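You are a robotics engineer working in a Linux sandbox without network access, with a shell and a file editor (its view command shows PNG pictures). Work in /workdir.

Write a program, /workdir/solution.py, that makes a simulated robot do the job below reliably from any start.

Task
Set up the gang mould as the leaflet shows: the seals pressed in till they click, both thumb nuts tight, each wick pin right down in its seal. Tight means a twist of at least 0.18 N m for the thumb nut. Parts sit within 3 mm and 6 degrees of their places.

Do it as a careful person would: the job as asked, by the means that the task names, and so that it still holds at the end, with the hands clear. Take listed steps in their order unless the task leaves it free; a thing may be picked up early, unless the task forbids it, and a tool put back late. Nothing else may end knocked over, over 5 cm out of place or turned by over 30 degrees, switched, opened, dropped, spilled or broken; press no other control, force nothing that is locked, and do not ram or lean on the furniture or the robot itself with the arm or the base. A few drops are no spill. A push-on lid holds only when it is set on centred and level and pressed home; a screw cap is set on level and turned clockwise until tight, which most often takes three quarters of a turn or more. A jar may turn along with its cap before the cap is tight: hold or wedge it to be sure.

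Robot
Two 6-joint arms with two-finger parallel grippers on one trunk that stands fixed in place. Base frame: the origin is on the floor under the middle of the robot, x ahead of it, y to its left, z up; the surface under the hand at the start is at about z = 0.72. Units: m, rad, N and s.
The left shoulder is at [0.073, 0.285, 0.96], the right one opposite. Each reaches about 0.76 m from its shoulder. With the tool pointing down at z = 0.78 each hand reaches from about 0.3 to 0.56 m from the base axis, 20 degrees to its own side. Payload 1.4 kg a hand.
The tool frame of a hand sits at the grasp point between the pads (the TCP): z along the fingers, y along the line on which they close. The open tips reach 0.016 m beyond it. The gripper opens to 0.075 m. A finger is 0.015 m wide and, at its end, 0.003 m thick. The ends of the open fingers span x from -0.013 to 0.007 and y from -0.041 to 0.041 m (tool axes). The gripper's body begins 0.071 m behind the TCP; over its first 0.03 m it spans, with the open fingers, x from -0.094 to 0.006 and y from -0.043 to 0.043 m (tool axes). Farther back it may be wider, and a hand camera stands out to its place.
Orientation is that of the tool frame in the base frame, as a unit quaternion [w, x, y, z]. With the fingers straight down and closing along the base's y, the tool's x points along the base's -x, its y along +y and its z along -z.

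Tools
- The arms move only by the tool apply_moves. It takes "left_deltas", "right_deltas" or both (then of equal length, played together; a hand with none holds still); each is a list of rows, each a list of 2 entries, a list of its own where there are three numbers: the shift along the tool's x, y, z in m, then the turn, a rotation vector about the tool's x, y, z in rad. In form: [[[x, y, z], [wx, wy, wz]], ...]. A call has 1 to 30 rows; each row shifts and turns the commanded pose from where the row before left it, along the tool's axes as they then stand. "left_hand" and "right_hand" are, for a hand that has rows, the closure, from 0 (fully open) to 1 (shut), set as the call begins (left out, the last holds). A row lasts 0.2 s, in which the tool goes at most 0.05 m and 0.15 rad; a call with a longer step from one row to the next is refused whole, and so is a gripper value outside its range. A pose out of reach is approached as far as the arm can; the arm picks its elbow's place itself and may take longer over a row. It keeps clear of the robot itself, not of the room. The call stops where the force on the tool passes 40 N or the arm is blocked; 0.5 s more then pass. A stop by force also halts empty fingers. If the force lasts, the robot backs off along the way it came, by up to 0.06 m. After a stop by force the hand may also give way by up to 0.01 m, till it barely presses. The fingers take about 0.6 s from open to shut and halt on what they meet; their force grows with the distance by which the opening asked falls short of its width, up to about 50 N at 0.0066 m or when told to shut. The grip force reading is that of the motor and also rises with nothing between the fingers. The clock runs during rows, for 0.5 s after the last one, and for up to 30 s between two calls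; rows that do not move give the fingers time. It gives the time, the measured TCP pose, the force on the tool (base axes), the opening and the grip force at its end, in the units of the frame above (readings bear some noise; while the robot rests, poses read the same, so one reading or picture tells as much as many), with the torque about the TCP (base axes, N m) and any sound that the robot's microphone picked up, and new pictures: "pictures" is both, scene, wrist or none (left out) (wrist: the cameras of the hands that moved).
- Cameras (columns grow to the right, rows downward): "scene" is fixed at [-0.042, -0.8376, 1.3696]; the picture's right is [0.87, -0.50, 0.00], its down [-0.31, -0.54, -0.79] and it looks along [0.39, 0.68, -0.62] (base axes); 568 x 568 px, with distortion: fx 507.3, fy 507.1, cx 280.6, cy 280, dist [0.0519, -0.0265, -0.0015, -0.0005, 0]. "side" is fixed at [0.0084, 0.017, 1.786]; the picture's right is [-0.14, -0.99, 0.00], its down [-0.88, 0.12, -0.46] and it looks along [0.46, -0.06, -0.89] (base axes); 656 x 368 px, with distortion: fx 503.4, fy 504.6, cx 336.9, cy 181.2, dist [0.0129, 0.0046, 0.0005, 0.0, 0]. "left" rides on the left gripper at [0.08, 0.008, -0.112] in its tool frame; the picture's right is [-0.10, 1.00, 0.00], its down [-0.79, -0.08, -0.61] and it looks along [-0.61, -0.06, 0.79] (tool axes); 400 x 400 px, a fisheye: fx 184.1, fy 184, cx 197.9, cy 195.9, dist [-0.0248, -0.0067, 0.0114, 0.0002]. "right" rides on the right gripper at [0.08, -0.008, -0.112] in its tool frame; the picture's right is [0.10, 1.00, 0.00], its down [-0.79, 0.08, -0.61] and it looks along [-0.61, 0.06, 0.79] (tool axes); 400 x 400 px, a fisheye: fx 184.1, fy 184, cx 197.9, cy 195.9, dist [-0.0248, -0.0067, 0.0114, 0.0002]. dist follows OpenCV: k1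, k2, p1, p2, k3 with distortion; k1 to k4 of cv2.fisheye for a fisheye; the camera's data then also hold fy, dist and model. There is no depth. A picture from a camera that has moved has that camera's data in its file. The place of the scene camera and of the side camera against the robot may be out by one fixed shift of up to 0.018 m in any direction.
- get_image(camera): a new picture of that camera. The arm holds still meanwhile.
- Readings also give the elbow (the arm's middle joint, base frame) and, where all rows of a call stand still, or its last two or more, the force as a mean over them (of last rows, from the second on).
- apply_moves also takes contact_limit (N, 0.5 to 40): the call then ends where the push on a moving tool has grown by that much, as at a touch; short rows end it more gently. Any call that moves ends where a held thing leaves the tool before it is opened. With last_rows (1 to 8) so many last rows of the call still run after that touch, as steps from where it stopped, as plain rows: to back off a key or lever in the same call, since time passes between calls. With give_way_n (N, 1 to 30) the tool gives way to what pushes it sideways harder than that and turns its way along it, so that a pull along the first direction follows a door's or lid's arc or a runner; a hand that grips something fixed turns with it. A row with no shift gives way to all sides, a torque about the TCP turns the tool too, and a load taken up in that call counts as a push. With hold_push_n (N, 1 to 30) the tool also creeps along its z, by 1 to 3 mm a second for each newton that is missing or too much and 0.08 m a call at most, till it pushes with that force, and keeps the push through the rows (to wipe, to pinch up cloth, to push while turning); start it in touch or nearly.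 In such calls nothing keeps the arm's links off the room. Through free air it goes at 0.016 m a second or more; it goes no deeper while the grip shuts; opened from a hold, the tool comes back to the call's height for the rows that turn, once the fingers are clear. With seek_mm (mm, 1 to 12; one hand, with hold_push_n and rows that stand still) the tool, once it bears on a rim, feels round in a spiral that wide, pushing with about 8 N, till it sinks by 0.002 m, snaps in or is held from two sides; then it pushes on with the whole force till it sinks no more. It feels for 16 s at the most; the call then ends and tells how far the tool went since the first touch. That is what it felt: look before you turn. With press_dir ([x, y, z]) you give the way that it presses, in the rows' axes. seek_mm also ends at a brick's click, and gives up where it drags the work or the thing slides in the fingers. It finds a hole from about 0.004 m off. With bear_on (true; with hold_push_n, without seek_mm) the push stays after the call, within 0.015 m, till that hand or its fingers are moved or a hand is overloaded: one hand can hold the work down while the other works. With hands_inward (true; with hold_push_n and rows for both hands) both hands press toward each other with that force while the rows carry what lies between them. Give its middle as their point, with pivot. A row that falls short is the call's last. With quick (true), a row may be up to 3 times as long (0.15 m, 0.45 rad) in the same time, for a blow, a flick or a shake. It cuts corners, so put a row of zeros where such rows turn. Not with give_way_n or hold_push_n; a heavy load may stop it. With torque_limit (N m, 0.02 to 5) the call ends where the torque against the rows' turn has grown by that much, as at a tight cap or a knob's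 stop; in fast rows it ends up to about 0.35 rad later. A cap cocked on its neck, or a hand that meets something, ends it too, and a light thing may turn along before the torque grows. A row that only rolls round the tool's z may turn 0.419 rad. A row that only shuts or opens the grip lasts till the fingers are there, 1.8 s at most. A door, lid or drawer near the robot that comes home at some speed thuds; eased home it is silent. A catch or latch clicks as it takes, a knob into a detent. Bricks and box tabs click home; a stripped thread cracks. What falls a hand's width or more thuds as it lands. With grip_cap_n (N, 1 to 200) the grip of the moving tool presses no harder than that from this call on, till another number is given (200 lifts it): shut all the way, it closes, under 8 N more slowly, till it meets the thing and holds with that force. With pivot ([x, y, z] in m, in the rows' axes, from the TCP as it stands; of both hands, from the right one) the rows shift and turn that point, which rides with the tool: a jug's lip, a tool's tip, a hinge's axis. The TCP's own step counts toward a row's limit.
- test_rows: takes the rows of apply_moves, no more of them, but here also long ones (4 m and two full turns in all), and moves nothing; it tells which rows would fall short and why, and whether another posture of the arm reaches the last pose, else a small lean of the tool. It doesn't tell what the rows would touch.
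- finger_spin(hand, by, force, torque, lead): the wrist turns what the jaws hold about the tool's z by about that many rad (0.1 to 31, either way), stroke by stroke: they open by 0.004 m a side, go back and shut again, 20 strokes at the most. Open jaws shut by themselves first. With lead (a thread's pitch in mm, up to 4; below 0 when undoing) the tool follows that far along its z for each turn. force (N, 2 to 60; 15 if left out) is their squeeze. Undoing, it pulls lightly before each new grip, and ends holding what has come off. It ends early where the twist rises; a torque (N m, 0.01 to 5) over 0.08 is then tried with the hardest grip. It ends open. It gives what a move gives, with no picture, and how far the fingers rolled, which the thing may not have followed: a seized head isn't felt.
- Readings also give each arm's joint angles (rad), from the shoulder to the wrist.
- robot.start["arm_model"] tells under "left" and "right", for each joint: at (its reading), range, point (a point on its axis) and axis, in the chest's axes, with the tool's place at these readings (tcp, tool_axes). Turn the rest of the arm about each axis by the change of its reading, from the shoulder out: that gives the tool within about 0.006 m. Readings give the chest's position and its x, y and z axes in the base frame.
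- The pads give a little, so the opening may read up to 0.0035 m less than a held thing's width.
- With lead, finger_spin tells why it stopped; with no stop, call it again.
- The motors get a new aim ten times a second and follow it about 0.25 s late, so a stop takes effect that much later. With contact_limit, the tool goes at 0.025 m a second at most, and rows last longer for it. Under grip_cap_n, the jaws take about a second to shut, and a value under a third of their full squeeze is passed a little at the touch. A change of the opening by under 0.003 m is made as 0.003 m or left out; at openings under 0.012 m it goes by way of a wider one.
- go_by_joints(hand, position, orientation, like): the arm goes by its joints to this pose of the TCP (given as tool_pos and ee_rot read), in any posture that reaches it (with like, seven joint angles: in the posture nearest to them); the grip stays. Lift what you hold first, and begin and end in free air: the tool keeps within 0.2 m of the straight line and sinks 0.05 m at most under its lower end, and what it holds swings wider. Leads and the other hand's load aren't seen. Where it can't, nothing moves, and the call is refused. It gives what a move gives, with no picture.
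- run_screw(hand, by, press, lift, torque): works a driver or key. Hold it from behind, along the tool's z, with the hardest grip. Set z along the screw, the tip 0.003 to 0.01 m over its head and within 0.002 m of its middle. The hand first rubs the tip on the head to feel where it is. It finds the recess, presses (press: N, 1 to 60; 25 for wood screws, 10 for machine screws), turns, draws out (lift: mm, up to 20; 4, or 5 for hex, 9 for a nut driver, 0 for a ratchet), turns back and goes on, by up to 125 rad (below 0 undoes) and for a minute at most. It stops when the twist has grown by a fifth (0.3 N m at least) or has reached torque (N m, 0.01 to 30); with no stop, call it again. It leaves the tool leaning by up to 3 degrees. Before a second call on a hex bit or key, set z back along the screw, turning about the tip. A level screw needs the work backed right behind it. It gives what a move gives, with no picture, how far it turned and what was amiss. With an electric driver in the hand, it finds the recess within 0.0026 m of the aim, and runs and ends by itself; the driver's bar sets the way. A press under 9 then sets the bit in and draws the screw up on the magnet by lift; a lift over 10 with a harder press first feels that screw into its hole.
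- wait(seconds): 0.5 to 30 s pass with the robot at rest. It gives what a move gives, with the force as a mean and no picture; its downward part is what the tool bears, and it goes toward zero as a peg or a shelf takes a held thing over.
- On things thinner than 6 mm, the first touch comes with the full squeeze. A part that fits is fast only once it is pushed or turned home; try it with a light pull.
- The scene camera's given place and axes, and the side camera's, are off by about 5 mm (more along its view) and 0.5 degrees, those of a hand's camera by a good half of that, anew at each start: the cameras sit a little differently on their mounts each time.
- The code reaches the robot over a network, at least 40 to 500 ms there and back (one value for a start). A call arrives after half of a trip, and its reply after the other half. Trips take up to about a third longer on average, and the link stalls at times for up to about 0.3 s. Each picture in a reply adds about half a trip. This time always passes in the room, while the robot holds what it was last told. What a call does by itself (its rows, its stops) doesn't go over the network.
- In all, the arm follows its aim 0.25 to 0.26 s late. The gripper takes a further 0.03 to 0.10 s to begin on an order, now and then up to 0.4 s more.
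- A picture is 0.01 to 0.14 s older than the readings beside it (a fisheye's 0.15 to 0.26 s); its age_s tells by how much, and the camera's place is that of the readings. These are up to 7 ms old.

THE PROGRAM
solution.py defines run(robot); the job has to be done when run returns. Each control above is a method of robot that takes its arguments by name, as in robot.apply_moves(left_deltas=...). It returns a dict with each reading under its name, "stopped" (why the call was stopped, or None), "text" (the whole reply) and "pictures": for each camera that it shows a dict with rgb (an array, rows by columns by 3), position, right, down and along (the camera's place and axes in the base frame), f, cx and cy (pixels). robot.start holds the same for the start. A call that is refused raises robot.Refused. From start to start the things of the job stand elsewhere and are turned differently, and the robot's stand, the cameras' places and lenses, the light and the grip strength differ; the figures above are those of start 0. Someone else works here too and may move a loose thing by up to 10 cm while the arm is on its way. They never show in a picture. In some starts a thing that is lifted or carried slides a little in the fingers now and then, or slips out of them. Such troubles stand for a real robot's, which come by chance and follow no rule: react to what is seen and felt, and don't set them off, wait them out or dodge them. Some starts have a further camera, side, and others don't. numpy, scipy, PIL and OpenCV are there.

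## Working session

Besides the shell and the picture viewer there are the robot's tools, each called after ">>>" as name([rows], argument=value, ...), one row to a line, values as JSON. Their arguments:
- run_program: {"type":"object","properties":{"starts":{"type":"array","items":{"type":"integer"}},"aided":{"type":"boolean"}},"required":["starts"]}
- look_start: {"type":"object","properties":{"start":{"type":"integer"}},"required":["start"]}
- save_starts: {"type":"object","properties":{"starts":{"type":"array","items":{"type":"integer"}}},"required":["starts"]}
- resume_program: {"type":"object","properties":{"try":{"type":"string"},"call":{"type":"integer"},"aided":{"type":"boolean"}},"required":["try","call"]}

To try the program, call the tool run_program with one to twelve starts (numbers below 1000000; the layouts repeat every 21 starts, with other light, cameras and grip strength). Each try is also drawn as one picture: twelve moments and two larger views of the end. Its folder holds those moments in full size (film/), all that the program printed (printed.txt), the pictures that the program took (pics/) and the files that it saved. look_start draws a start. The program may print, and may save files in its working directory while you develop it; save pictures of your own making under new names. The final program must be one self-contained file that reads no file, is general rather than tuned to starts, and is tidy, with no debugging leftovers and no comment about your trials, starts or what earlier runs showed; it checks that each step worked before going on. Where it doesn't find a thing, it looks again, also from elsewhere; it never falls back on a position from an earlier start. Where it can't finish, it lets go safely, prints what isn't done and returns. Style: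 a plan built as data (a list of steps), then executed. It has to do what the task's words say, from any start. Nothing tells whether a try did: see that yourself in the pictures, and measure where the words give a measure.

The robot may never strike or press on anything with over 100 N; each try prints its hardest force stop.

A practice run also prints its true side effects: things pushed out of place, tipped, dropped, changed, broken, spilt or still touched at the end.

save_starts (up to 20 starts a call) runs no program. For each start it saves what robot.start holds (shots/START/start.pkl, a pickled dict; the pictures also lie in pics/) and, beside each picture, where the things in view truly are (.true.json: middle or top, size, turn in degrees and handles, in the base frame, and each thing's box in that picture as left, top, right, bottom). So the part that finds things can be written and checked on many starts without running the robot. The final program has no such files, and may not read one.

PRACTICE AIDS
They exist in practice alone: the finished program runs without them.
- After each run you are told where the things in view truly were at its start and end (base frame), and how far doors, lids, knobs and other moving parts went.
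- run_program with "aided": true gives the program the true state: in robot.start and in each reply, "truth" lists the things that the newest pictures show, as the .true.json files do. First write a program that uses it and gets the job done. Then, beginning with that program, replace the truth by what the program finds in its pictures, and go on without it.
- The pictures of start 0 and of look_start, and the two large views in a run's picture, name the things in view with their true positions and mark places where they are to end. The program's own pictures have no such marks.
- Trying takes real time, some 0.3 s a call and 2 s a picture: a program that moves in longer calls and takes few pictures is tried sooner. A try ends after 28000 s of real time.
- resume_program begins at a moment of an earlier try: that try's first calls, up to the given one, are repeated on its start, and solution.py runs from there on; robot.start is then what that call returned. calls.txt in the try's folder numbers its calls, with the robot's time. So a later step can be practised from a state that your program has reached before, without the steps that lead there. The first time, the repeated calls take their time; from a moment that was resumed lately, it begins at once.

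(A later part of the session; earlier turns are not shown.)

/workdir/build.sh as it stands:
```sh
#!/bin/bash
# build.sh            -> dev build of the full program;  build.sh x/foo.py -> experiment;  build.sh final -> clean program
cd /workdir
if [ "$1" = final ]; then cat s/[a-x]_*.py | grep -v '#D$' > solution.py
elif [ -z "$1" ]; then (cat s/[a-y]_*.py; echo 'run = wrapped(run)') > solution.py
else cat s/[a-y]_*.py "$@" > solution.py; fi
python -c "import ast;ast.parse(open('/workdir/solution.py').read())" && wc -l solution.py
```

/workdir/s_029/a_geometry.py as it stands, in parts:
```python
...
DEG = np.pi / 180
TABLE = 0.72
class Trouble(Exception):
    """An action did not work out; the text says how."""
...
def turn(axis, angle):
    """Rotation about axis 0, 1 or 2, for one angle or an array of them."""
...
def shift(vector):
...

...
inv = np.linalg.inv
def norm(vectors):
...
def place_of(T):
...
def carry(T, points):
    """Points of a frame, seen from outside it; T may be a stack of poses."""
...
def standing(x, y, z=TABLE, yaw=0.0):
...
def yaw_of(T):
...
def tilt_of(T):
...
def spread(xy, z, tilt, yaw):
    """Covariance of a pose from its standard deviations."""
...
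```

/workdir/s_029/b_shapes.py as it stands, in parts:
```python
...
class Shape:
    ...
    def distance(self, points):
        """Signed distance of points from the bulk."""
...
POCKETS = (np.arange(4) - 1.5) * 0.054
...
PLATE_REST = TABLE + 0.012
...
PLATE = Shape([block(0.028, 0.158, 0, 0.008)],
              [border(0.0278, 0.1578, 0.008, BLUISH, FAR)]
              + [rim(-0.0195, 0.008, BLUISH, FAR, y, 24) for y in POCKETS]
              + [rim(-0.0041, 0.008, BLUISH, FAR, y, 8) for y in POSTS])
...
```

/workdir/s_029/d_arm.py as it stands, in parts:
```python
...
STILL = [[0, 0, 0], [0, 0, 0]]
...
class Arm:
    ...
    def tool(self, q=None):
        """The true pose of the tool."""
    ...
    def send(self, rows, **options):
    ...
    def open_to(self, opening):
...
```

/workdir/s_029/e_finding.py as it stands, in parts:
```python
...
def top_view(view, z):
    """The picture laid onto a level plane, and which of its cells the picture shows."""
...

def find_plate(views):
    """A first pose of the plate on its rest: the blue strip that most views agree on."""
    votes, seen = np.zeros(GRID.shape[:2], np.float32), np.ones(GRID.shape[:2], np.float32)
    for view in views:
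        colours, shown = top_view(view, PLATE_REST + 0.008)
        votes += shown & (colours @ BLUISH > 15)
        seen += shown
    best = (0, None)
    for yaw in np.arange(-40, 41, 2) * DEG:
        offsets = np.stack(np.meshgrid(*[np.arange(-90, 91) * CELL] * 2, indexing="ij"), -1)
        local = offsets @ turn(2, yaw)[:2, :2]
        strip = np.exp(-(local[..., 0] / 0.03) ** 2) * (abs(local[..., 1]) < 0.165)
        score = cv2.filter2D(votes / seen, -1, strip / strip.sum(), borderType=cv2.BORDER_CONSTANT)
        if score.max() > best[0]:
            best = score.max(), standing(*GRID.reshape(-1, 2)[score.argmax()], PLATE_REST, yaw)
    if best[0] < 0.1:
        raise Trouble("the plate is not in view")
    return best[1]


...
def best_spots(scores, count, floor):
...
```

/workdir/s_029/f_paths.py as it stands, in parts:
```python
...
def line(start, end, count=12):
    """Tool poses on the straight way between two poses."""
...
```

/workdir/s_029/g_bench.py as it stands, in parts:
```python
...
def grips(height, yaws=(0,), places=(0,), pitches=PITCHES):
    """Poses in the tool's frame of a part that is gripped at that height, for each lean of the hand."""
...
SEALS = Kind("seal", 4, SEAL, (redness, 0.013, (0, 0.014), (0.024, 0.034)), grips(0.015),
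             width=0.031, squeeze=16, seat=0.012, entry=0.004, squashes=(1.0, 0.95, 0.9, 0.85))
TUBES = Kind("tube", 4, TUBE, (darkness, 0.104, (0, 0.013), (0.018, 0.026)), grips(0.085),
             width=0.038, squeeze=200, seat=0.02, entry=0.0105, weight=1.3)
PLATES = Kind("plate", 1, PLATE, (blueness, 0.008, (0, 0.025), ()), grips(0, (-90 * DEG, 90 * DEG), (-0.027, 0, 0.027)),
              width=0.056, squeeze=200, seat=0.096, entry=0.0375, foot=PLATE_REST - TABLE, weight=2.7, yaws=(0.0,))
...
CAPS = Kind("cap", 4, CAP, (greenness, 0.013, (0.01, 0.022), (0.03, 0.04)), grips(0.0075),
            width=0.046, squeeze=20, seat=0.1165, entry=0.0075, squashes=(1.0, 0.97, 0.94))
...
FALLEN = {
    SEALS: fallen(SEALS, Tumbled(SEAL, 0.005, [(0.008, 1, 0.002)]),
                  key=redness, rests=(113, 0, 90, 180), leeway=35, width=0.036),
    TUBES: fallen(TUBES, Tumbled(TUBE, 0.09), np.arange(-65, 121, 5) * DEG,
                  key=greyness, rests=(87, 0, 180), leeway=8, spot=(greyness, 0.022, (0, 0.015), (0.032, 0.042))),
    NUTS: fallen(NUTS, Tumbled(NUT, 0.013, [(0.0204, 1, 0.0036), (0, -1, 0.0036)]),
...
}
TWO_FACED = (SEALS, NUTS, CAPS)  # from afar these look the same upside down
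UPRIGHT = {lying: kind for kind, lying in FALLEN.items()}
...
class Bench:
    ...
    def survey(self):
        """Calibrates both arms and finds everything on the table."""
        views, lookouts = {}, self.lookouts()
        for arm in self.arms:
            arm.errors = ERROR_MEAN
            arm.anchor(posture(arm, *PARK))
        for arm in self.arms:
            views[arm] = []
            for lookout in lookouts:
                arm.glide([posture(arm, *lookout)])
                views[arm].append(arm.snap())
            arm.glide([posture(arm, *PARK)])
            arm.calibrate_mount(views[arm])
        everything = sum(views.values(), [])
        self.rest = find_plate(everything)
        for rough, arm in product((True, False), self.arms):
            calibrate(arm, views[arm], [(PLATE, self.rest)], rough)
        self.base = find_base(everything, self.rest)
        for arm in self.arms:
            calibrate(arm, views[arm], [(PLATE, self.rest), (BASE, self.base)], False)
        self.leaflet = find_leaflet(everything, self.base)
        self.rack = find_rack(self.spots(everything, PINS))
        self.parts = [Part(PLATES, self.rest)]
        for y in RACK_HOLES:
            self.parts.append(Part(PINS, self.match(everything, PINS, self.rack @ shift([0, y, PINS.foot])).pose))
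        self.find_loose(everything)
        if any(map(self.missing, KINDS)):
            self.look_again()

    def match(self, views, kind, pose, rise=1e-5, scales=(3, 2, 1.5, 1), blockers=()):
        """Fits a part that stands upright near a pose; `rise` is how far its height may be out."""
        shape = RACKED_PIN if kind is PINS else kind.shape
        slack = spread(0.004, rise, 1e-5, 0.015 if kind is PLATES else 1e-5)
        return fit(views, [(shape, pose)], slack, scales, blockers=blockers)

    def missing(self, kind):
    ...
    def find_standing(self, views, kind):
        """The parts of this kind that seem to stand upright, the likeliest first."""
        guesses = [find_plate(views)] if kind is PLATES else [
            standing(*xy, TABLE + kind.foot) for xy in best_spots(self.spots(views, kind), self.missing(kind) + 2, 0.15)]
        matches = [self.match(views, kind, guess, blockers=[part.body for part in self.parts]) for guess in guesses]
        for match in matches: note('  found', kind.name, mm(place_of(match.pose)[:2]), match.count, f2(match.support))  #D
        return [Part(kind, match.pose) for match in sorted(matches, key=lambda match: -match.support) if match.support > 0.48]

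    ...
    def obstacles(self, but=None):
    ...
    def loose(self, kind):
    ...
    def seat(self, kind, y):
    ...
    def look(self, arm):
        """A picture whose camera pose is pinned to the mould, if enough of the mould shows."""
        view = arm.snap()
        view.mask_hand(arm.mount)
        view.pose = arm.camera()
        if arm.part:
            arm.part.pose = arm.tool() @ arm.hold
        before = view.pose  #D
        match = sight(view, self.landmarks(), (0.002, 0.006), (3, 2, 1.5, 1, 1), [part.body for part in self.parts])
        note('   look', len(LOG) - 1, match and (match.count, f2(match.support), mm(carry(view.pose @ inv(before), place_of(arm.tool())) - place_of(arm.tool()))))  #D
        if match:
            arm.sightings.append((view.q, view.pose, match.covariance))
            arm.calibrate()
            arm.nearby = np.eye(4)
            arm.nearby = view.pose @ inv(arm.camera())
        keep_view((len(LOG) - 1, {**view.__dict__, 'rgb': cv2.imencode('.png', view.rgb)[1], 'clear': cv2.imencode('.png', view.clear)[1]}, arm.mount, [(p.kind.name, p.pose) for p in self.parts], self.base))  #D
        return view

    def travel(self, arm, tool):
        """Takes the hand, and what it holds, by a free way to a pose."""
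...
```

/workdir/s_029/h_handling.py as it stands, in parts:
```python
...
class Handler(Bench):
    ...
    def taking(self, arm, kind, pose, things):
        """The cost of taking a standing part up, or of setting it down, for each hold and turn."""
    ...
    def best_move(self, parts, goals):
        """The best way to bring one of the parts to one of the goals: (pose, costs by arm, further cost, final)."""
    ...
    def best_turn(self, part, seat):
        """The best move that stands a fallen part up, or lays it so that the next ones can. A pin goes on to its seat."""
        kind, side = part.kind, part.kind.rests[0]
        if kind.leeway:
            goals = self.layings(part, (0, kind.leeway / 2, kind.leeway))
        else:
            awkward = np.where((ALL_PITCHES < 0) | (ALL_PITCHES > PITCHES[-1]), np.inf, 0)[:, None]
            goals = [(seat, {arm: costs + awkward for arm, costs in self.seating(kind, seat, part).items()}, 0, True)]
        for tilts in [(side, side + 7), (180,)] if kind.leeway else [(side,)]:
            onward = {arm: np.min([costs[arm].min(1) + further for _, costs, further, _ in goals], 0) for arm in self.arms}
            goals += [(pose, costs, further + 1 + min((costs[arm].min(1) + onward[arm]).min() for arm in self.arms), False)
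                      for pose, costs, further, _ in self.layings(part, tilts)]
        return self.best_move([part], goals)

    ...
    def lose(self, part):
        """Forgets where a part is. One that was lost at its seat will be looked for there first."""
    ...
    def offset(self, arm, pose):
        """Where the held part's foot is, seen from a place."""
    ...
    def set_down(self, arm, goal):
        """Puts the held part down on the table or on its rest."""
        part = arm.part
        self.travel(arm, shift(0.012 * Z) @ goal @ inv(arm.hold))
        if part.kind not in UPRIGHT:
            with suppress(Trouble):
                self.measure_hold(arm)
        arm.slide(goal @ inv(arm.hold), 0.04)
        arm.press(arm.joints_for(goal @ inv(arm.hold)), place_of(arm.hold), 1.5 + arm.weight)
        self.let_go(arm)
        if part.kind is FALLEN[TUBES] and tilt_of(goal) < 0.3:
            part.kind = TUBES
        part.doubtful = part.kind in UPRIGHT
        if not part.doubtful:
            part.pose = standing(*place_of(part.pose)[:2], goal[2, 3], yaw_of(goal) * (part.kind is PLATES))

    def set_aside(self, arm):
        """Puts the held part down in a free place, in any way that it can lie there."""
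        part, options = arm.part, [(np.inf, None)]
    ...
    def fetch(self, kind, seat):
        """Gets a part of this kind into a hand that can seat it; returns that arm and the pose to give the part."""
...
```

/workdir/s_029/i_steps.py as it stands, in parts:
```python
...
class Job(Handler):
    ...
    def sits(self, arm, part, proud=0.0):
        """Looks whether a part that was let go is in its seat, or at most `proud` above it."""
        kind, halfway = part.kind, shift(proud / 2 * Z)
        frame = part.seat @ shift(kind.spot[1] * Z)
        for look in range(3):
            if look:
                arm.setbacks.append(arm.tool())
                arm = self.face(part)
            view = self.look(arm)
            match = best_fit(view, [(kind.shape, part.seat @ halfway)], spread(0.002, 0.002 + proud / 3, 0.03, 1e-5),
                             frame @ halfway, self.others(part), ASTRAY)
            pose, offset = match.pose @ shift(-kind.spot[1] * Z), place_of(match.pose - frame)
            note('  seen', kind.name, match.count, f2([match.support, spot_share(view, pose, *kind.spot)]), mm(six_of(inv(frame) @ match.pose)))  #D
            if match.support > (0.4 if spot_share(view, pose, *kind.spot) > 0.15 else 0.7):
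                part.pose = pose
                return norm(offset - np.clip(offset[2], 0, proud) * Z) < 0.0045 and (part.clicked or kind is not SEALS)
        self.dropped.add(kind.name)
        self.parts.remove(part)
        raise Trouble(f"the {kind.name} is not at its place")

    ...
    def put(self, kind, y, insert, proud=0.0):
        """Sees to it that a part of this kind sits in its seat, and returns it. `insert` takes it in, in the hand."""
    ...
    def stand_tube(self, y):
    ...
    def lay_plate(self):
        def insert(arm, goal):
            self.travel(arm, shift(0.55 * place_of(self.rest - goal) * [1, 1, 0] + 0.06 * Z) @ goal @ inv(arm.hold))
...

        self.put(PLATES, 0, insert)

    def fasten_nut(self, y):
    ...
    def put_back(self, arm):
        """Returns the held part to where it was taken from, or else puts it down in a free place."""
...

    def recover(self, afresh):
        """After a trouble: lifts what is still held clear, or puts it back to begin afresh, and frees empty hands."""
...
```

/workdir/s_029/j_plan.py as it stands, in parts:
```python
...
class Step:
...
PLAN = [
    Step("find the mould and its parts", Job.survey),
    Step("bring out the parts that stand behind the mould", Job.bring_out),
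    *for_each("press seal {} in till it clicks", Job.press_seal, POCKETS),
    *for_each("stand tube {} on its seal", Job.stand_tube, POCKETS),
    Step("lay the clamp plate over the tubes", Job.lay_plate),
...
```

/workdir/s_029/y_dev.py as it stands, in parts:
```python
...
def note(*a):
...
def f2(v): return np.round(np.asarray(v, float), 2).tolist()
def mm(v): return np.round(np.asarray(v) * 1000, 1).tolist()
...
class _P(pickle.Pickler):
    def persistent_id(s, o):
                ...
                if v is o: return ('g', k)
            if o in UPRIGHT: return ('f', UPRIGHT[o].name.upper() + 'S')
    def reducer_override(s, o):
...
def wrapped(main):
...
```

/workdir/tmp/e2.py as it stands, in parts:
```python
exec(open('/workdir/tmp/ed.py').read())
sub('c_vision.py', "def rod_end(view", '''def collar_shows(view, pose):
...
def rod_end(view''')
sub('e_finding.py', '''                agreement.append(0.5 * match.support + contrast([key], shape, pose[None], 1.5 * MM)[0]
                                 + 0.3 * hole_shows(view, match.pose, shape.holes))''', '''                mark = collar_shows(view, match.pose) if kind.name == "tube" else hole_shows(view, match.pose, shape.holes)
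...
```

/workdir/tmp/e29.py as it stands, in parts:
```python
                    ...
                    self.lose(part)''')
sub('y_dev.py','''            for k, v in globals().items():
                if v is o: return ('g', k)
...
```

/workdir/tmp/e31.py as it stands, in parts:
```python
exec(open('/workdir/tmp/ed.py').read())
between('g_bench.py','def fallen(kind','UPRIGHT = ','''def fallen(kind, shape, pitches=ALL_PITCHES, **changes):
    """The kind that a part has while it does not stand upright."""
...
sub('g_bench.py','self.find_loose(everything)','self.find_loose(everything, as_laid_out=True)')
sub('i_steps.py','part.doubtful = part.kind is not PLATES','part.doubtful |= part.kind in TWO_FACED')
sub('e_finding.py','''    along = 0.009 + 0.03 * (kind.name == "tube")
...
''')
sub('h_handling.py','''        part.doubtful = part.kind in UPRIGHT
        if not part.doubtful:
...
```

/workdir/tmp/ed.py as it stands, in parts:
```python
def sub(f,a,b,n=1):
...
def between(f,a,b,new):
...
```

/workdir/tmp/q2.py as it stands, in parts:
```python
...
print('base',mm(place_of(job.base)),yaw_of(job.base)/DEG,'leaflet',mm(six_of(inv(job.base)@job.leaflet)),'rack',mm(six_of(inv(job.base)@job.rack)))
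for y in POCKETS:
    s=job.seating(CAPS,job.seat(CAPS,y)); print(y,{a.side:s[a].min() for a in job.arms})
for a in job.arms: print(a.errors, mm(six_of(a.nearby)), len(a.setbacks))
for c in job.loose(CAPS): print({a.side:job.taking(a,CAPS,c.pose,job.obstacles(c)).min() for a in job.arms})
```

```bash
cd /workdir && grep -v "^   look\|^   over\|^   rod\|twist" runs/029_start155/notes.txt | awk '/TROUBLE.*tube 2/{p=1} p' | cut -c1-190 | sed -n '1,45p'; echo ......;  grep -v "^   look\|^   over\|^   rod\|twist" runs/029_start155/notes.txt | awk '/TROUBLE.*nut 2/{p=1} p' | cut -c1-190 | sed -n '1,50p'
```

```text
TROUBLE 211 stand tube 2 on its seal the left arm stopped: stopped in row 8 (left hand): the held thing left the tool; the commanded pose is now the measured one
  found tube [630.9, 394.1] 1408 0.72
  found tube [246.0, 330.4] 762 0.65
  found tube [487.3, -37.4] 921 0.18
  found tube [598.9, -194.2] 1618 0.27
  found tube [596.9, -247.5] 1405 0.17
  lying tube [392.0, 288.0, 720.0] [1.26, 1.05, 83.51]
  lying tube [370.0, 352.0, 720.0] [1.23, 1.05, 83.87]
  lying tube [382.0, 320.0, 720.0] [1.1, 1.06, 84.21]
  found cap [424.5, -241.3] 627 0.62
  found cap [330.7, -361.4] 456 0.64
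  found cap [415.7, -375.5] 443 0.58
  found cap [315.6, -209.0] 611 0.6
  found nut [379.7, -144.5] 847 0.84
  found nut [491.1, -251.8] 853 0.85
  found nut [328.3, -361.0] 268 0.53
inspect 255 tube [384.3, 314.4] [374.0, 334.0] [[1.0, 87.22], [0.52, 87.98], [0.52, 1.75], [0.3, 177.58]] 1.0
move tube left [4.07, 75.0, 30.0, -10.1] [364.0, 361.9, 739.5] ([447.5, -165.0, 722.6], [87.22, 8.0])
   locate tube 143 0.64 [0.7, -0.2, -1.8]
   locate tube 146 0.53 [-0.4, -0.1, -0.7]
   settle 3 [-0.9, 0.3, -0.6]
   gripped 37.1 56.7
   press 2.8 0.0 27.6 83.3 [-0.78, 0.53, 1.0]
   let go 20.0 [36.1, 37.6, 39.1, 40.5, 41.8, 43.2]
move tube left [0.32, 0.0, 40.0, 59.82] [246.0, 330.4, 720.0] True
   locate tube 134 0.9 [0.1, -1.3, 2.6]
   locate tube 140 0.87 [-0.5, -0.0, 0.5]
   settle 0 [-0.3, 1.2, -0.2]
   gripped 36.2 57.3
   hold 101 0.83 [0.1, 0.1, 0.4, 13.2, 0.2, 0.0] 36.2 tip [0.4, 0.0, 84.7]
   hold 101 0.81 [0.3, -0.0, -0.6, 2.7, -0.3, -0.0] 36.2 tip [0.5, -0.1, 85.1]
   at [0.2, 1.0, -10.8] [3.9, -4.1] [-1.9, 0.4, 0.1] 36.2 need -4.5
   at [1.4, 1.9, -0.3] [0.3, -1.6] [2.9, -1.3, 0.5] 36.2 need 3.0
   let go 20.0 [25.2, 25.1, 25.0, 25.0, 25.1, 25.2]
  seen tube 120 [0.78, 0.4] [0.4, -0.1, 0.3, 4.6, -1.0, -0.0]
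== ck 293 t 636.2 stand_tube
move tube left [0.96, 30.0, 10.0, -50.18] [630.9, 394.1, 720.0] True
   locate tube 156 0.79 [0.3, 2.4, -4.6]
   locate tube 156 0.88 [-0.8, -0.1, -0.6]
   settle 2 [-0.6, -0.1, -1.5]
   gripped 36.5 56.3
   hold 122 0.87 [0.7, -0.1, -1.0, 7.1, 12.6, -4.2] 36.5 tip [-1.2, 0.0, 85.4]
   hold 122 0.98 [0.2, -0.0, -0.2, -0.9, 2.7, 0.6] 36.5 tip [-0.1, 0.1, 84.9]
   at [-0.9, 1.0, -9.9] [5.9, -4.8] [-1.7, 0.0, -1.3] 36.5 need -4.5
   at [0.3, -0.1, -0.3] [0.9, -0.8] [2.0, -0.3, 0.6] 36.5 need 3.0
......
TROUBLE 452 screw thumb nut 2 tight the right arm stopped: stopped in row 10 (right hand): the held thing left the tool; the commanded pose is now the measured one
  found cap [424.1, -240.9] 649 0.58
  found cap [416.7, -375.3] 551 0.63
  found cap [331.1, -359.4] 390 0.54
  found cap [314.0, -206.1] 534 0.51
  found nut [367.3, -121.0] 826 0.39
  found nut [328.2, -362.6] 231 0.48
  lying nut [370.0, -122.0, 720.0] [0.83, 0.75, 89.93]
inspect 496 nut [365.7, -121.1] [370.0, -122.0] [[0.98, 90.5], [0.75, 49.28], [0.69, 89.53], [0.54, 49.41]] 0.98
move nut right [5.05, 45.0, -180.0, 100.5] [381.0, -120.9, 734.6] ([370.0, -131.0, 722.5], [90.5, 18.0])
   locate nut 50 0.44 [3.2, 0.4, -0.0]
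   locate nut 50 0.54 [1.9, 2.4, -0.2]
   settle 2 [-0.4, -0.9, -0.6]
   gripped 28.8 21.6
   press 2.2 0.0 7.6 22.4 [-0.23, 0.29, 1.0]
   let go 20.0 [8.3, 8.3, 8.4, 8.5, 8.6, 8.7]
inspect 518 nut [369.1, -133.3] [370.0, -132.0] [[1.32, 0.04], [1.13, 179.81], [0.92, 90.44], [0.91, 48.7]] 1.32
move nut left [0.45, 15.0, -60.0, -30.18] [371.0, -130.4, 720.0] True
   locate nut 67 0.99 [-1.0, -0.0, 0.0]
   locate nut 69 0.83 [-0.2, 0.3, 0.0]
   settle 4 [-0.4, -1.1, 1.3]
   gripped 29.1 21.5
   hold 48 0.9 [-0.1, 0.2, 0.4, 0.1, 9.1, 0.0] 29.1 tip [0.8, 0.0, 13.1]
   hold 48 0.83 [-0.2, -0.0, 0.3, -0.4, -0.4, 0.1] 29.1 tip [0.7, -0.2, 13.5]
   at [-1.5, -0.0, -11.9] [12.3, -6.9] [-0.9, 0.1, -0.9] 29.1 need -4.5
   at [-1.6, -0.3, 8.6] [12.3, -6.6] [-0.2, 0.0, 0.0] 29.1 need 18.0
   at [-1.0, -0.0, 7.1] [6.9, -3.2] [2.2, -0.4, 2.6] 29.1 need 10.0
   let go 20.0 [14.1, 15.1, 16.3, 15.7, 14.2, 12.7]
  seen nut 66 [0.61, 0.59] [-1.1, 0.2, 7.7, -11.6, -4.0, -0.0]
stroke left 0.72 37 0.0
   ! 585 stopped in row 12 (left hand): the held thing left the tool; the commanded pose is now the measured one
   ! 589 stopped in row 3 (left hand): the torque grew by the amount asked; the commanded pose is now the measured one
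   ! 593 stopped in row 4 (left hand): the torque grew by the amount asked; the commanded pose is now the measured one
  seen nut 66 [0.76, 0.47] [-0.9, -0.2, 1.4, 5.2, -10.8, -0.0]
== ck 596 t 1439.8 fasten_nut
move cap left [0.76, 25.0, -60.0, -30.18] [314.0, -206.1, 720.0] True
   locate cap 57 0.96 [-1.6, -3.2, 2.8]
   locate cap 56 0.84 [-0.1, -0.0, -0.4]
   settle 2 [0.8, -0.5, -0.9]
   gripped 44.2 16.8
   hold 36 1.0 [-0.3, 0.2, -0.9, 2.2, -6.9, -1.0] 44.2 tip [-0.4, 0.0, 6.6]
   hold 39 0.77 [0.9, -0.1, -0.6, 1.6, -2.3, -0.7] 44.2 tip [-0.3, -0.2, 5.7]
   at [-1.2, 0.5, -8.0] [5.6, -6.6] [-0.3, 0.5, -0.6] 44.2 need -4.0
   at [-0.4, -0.8, -0.6] [-0.5, -5.4] [-3.5, 1.3, 0.9] 44.2 need 3.0
   let go 11.0 [2.3, 3.0, 3.8, 4.7, 5.7, 5.1]
  seen cap 56 [0.98, 0.88] [-0.0, -1.2, -0.6, -6.7, -1.8, 0.0]
== ck 618 t 1490.3 set_cap
move cap right [1.25, 30.0, 10.0, 49.82] [424.1, -240.9, 720.0] True
   locate cap 57 0.93 [2.0, -1.3, -1.2]
   locate cap 56 0.95 [-0.2, -1.0, 1.1]
```

```bash
cd /workdir && cat > tmp/e1.py <<'E'
exec(open('/workdir/tmp/ed.py').read())
sub('e_finding.py','''def find_plate(views):
    """A first pose of the plate on its rest: the blue strip that most views agree on."""''','''def find_plate(views, z):
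    """A first pose of the plate at about that height: the blue strip that most views agree on."""''')
sub('e_finding.py','top_view(view, PLATE_REST + 0.008)','top_view(view, z + 0.008)')
sub('e_finding.py','[score.argmax()], PLATE_REST, yaw)','[score.argmax()], z, yaw)')
sub('g_bench.py','find_plate(everything)','find_plate(everything, PLATE_REST)')
sub('g_bench.py','''TWO_FACED =''','''# A plate that is off its rest is taken by the web between its middle holes, and goes back there first.
STRAY_PLATES = replace(PLATES, holds=grips(0.0045), width=0.0165, foot=0.0, exit=0.03, yaws=(0.0, np.pi))
TWO_FACED =''')
sub('g_bench.py','''        slack = spread(0.004, rise, 1e-5, 0.015 if kind is PLATES else 1e-5)
''','''        slack = spread(0.004, rise, 0.03 if kind is STRAY_PLATES else 1e-5, 0.015 if shape is PLATE else 1e-5)
''')
between('g_bench.py','''        guesses = [find_plate(views)] if''','''        for match in matches: note''','''        blockers = [part.body for part in self.parts]
        if kind is PLATES:
            kind, guesses = STRAY_PLATES, [find_plate(views, TABLE + rise) for rise in (0.005, 0.12)]
            matches = [self.match(views, kind, guess, 0.01, (8, 6, 5, 4, 3, 2, 1.5, 1), blockers) for guess in guesses]
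        else:
            spots = best_spots(self.spots(views, kind), self.missing(kind) + 2, 0.15)
            matches = [self.match(views, kind, standing(*xy, TABLE + kind.foot), blockers=blockers) for xy in spots]
''')
sub('g_bench.py',"mm(place_of(match.pose)[:2]), match.count, f2(match.support))","mm(place_of(match.pose)), match.count, f2(match.support), f2([tilt_of(match.pose) / DEG, yaw_of(match.pose) / DEG]))")
sub('h_handling.py','''        kind, side = part.kind, part.kind.rests[0]
''','''        kind, side = part.kind, part.kind.rests[0]
        if kind is STRAY_PLATES:
            costs = {arm: self.taking(arm, kind, self.rest, self.obstacles(part)) for arm in self.arms}
            return self.best_move([part], [(self.rest, costs, 0, False)])
''')
sub('h_handling.py','''        if part.kind is FALLEN[TUBES] and tilt_of(goal) < 0.3:
            part.kind = TUBES
        part.doubtful = part.kind in UPRIGHT
        if not part.doubtful:
            part.pose = standing(*place_of(part.pose)[:2], goal[2, 3], yaw_of(goal) * (part.kind is PLATES))
''','''        if part.kind is FALLEN[TUBES] and tilt_of(goal) < 0.3:
            part.kind = TUBES
        if part.kind is STRAY_PLATES and goal is not part.home:
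            part.kind = PLATES
        part.doubtful = part.kind in UPRIGHT
        if not part.doubtful and part.kind is not STRAY_PLATES:
            part.pose = standing(*place_of(part.pose)[:2], goal[2, 3], yaw_of(self.rest) * (part.kind is PLATES))
''')
sub('i_steps.py','''        self.put(PLATES, 0, insert)
''','''        for y in POCKETS:
            self.stand_tube(y)
        self.put(PLATES, 0, insert)
''')
sub('i_steps.py','''                    part.pose = arm.tool() @ arm.hold
                    self.dropped.add(part.kind.name)
                    self.lose(part)
''','''                    self.note_fall(part, arm.tool() @ arm.hold)
''')
sub('i_steps.py','''    def recover(self, afresh):''','''    def note_fall(self, part, pose):
        """A part has left the hand at that pose: it is lost, and the loose ones below it have to be checked again."""
        part.pose = pose
        self.dropped.add(part.kind.name)
        loosest = TUBES if self.loose(PLATES) or part.kind.shape is PLATE else CAPS
        for other in self.parts:
            if other.kind is loosest and part.kind.shape.distance(carry(inv(pose), place_of(other.pose))) < 0.17:
                other.seated = False
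        self.lose(part)

    def recover(self, afresh):''')
sub('i_steps.py','''                return norm(offset - np.clip(offset[2], 0, proud) * Z) < 0.0045 and (part.clicked or kind is not SEALS)
''','''                offset, ray = offset - np.clip(offset[2], 0, proud) * Z, place_of(frame) - view.eye
                offset -= 0.6 * ray * (offset @ ray) / (ray @ ray)  # the distance from the camera is the least certain
                return norm(offset) < 0.0045 and (part.clicked or kind is not SEALS)
''')
sub('y_dev.py',"if o in UPRIGHT","if o in UPRIGHT")
E
python tmp/e1.py; cat x/exp_turn.py | head -70
```

```text
def do(job, move, kind=None):
    note('move', move.part.kind.name, move.arm.side, f2([move.cost, np.arctan2(-move.hold[0, 2], -move.hold[2, 2]) / DEG, tilt_of(move.part.pose) / DEG, tilt_of(move.goal) / DEG]), mm(place_of(move.goal)))
    if move.cost == np.inf: raise Trouble('inf')
    k = move.part.kind
    if kind: move.part.kind = kind
    job.pick(move.arm, move.part, move.hold, move.yaw); move.part.kind = k; job.set_down(move.arm, move.goal)
def over(job, kind):
    rng = np.random.default_rng(int(job.robot.start['right_tool_pos'][0] * 1e4))
    try:
        part = min(job.loose(kind), key=lambda p: norm(place_of(p.pose)[:2] - [0.42, 0])); k = FALLEN[kind]
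        part.kind = k
        if kind in TWO_FACED:
            flip = job.layings(part, (180, 165, 150))
            last = {arm: np.min([c[arm].min(1) + f for _, c, f, _ in flip], 0) for arm in job.arms}
            goals = [(p, c, f + min((c[a].min(1) + last[a]).min() for a in job.arms), False) for p, c, f, _ in job.layings(part, (90, 84))]
            do(job, job.best_move([part], goals)); job.inspect(part)
            if part.kind is k and tilt_of(part.pose) < 2.6: do(job, job.best_move([part], flip))
        else:
            k.exit = kind.exit
            ok = np.where((np.arctan2(-k.holds[:, 0, 2], -k.holds[:, 2, 2]) > -.2) & (np.arctan2(-k.holds[:, 0, 2], -k.holds[:, 2, 2]) < 1.2), 0, np.inf)[:, None]
            goals = [(p, {a: c[a] + ok for a in c}, f + rng.uniform(0, 3), False) for p, c, f, _ in job.layings(part, (88, 80))]
            move = job.best_move([part], goals); k.exit = 0.012
            do(job, move, kind)
        for a in job.arms: job.park(a)
        job.parts.remove(part); job.look_again()
        for _ in range(5):
            move = job.choose(kind, job.seat(kind, 0.027))
            if move.part.kind is kind: break
            if move.final:
                note('final', f2([move.cost])); job.pick(move.arm, move.part, move.hold, move.yaw); move.part.kind = kind
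                job.gauge_pin(move.arm); job.hover(move.arm, shift(PINS.entry * Z) @ move.goal); job.put_back(move.arm); break
            do(job, move)
        note('DONE', kind.name)
    except Trouble as t:
        note('TROUBLE', kind.name, t)
        job.recover(False)
PLAN[1:] = [Step('turn', over, (kind,)) for kind in (TUBES, SEALS, NUTS, CAPS, PINS)]
run = wrapped(run)
```

```bash
cd /workdir && cat > x/exp_plate.py <<'E'
def drop_plate(job, k):
    rng = np.random.default_rng(int(job.robot.start['right_tool_pos'][0] * 1e4) + k)
    arm, goal = job.fetch(PLATES, job.seat(PLATES, 0))
    if job.__dict__.setdefault('drops', 0) > k: return job.put_back(arm)
    job.drops += 1
    share = rng.uniform(0.55, 1.0)
    station = shift(0.55 * place_of(job.rest - goal) * [1, 1, 0] + 0.06 * Z) @ goal @ inv(arm.hold)
    job.travel(arm, line(arm.tool(), station, 100)[int(share * 99)] @ turn(1, rng.normal() * 0.05))
    note('DROP', f2(share), mm(place_of(arm.tool() @ arm.hold)))
    arm.open_to(0.075); arm.send([STILL] * 3)
    raise Trouble('dropped')
PLAN[1:] = [Step('drop', drop_plate, (k,)) for k in range(3)]
run = wrapped(run)
E
./build.sh x/exp_plate.py
```

```text
2260 solution.py
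```

>>> run_program(starts=[3,10], aided=true)

```text
start 3: the program ran to its end; ended at 518 s after 322 calls; force stops 0; side effects: none; picture: runs/030_start3/film.png
truly, at the start (base frame, m): mould tube middle [0.255, -0.058, 0.772], turned 13.0 degrees; centring cap middle [0.264, -0.21, 0.729], turned -34.0 degrees; wick pin middle [0.559, -0.216, 0.797], turned -90.0 degrees; mould tube middle [0.671, 0.365, 0.772], turned -179.0 degrees; centring cap middle [0.341, -0.368, 0.729], turned -101.0 degrees; wick pin middle [0.559, -0.262, 0.797], turned -90.0 degrees; mould tube middle [0.323, 0.431, 0.772], turned -46.0 degrees; centring cap middle [0.386, -0.196, 0.729], turned 65.0 degrees; wick pin middle [0.56, -0.307, 0.797], turned -90.0 degrees; mould tube middle [0.503, 0.385, 0.772], turned 27.0 degrees; centring cap middle [0.415, -0.327, 0.729], turned -86.0 degrees; wick pin middle [0.561, -0.354, 0.797], turned -90.0 degrees; clamp plate middle [0.34, 0.015, 0.736], turned -90.0 degrees; tip seal middle [0.293, 0.241, 0.729], turned -114.0 degrees; tip seal middle [0.29, 0.357, 0.729], turned -66.0 degrees; tip seal middle [0.471, 0.303, 0.729], turned -99.0 degrees
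truly, at the end (base frame, m): mould tube middle [0.255, -0.058, 0.772], turned 13.0 degrees; centring cap middle [0.264, -0.21, 0.729], turned -34.0 degrees; wick pin middle [0.559, -0.216, 0.797], turned -90.0 degrees; mould tube middle [0.671, 0.365, 0.772], turned -179.0 degrees; centring cap middle [0.341, -0.368, 0.729], turned -101.0 degrees; wick pin middle [0.559, -0.262, 0.797], turned -90.0 degrees; mould tube middle [0.323, 0.431, 0.772], turned -46.0 degrees; centring cap middle [0.386, -0.196, 0.729], turned 65.0 degrees; wick pin middle [0.56, -0.307, 0.797], turned -90.0 degrees; mould tube middle [0.503, 0.385, 0.772], turned 27.0 degrees; centring cap middle [0.415, -0.327, 0.729], turned -86.0 degrees; wick pin middle [0.561, -0.354, 0.797], turned -90.0 degrees; clamp plate middle [0.338, 0.013, 0.736], turned -90.0 degrees; tip seal middle [0.293, 0.241, 0.729], turned -114.0 degrees; tip seal middle [0.29, 0.357, 0.729], turned -66.0 degrees; tip seal middle [0.471, 0.303, 0.729], turned -99.0 degrees
Could not yet drop: dropped.
Could not yet drop: dropped.
Could not yet drop: dropped.
Could not yet drop: the plate is not where it was.

start 10: the program ran to its end; ended at 539 s after 283 calls; force stops 0; side effects: none; picture: runs/030_start10/film.png
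truly, at the start (base frame, m): mould tube middle [0.354, -0.032, 0.772], turned 93.0 degrees; centring cap middle [0.465, -0.401, 0.729], turned 177.0 degrees; wick pin middle [0.659, -0.316, 0.797], turned -90.0 degrees; mould tube middle [0.529, 0.338, 0.772], turned 36.0 degrees; centring cap middle [0.354, -0.102, 0.729], turned -27.0 degrees; wick pin middle [0.659, -0.362, 0.797], turned -90.0 degrees; mould tube middle [0.647, 0.321, 0.772], turned -2.0 degrees; centring cap middle [0.466, -0.313, 0.729], turned 128.0 degrees; wick pin middle [0.66, -0.407, 0.797], turned -90.0 degrees; mould tube middle [0.637, 0.155, 0.772], turned -143.0 degrees; centring cap middle [0.446, -0.518, 0.729], turned -41.0 degrees; wick pin middle [0.661, -0.454, 0.797], turned -90.0 degrees; clamp plate middle [0.44, -0.085, 0.736], turned -90.0 degrees; tip seal middle [0.406, 0.118, 0.729], turned -67.0 degrees; tip seal middle [0.386, 0.276, 0.729], turned -130.0 degrees; tip seal middle [0.507, 0.154, 0.729], turned -84.0 degrees
truly, at the end (base frame, m): mould tube middle [0.354, -0.032, 0.772], turned 93.0 degrees; centring cap middle [0.465, -0.401, 0.729], turned 177.0 degrees; wick pin middle [0.659, -0.316, 0.797], turned -90.0 degrees; mould tube middle [0.529, 0.338, 0.772], turned 36.0 degrees; centring cap middle [0.354, -0.102, 0.729], turned -27.0 degrees; wick pin middle [0.659, -0.362, 0.797], turned -90.0 degrees; mould tube middle [0.647, 0.321, 0.772], turned -2.0 degrees; centring cap middle [0.466, -0.313, 0.729], turned 128.0 degrees; wick pin middle [0.66, -0.407, 0.797], turned -90.0 degrees; mould tube middle [0.637, 0.155, 0.772], turned -143.0 degrees; centring cap middle [0.446, -0.518, 0.729], turned -41.0 degrees; wick pin middle [0.661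, -0.454, 0.797], turned -90.0 degrees; clamp plate middle [0.439, -0.086, 0.736], turned -90.0 degrees; tip seal middle [0.406, 0.118, 0.729], turned -67.0 degrees; tip seal middle [0.386, 0.276, 0.729], turned -130.0 degrees; tip seal middle [0.507, 0.154, 0.729], turned -84.0 degrees
Could not yet drop: dropped.
Could not yet drop: dropped.
Could not yet drop: the right arm stopped: stopped in row 5 (right hand): the held thing left the tool; the commanded pose is now the measured one.
```

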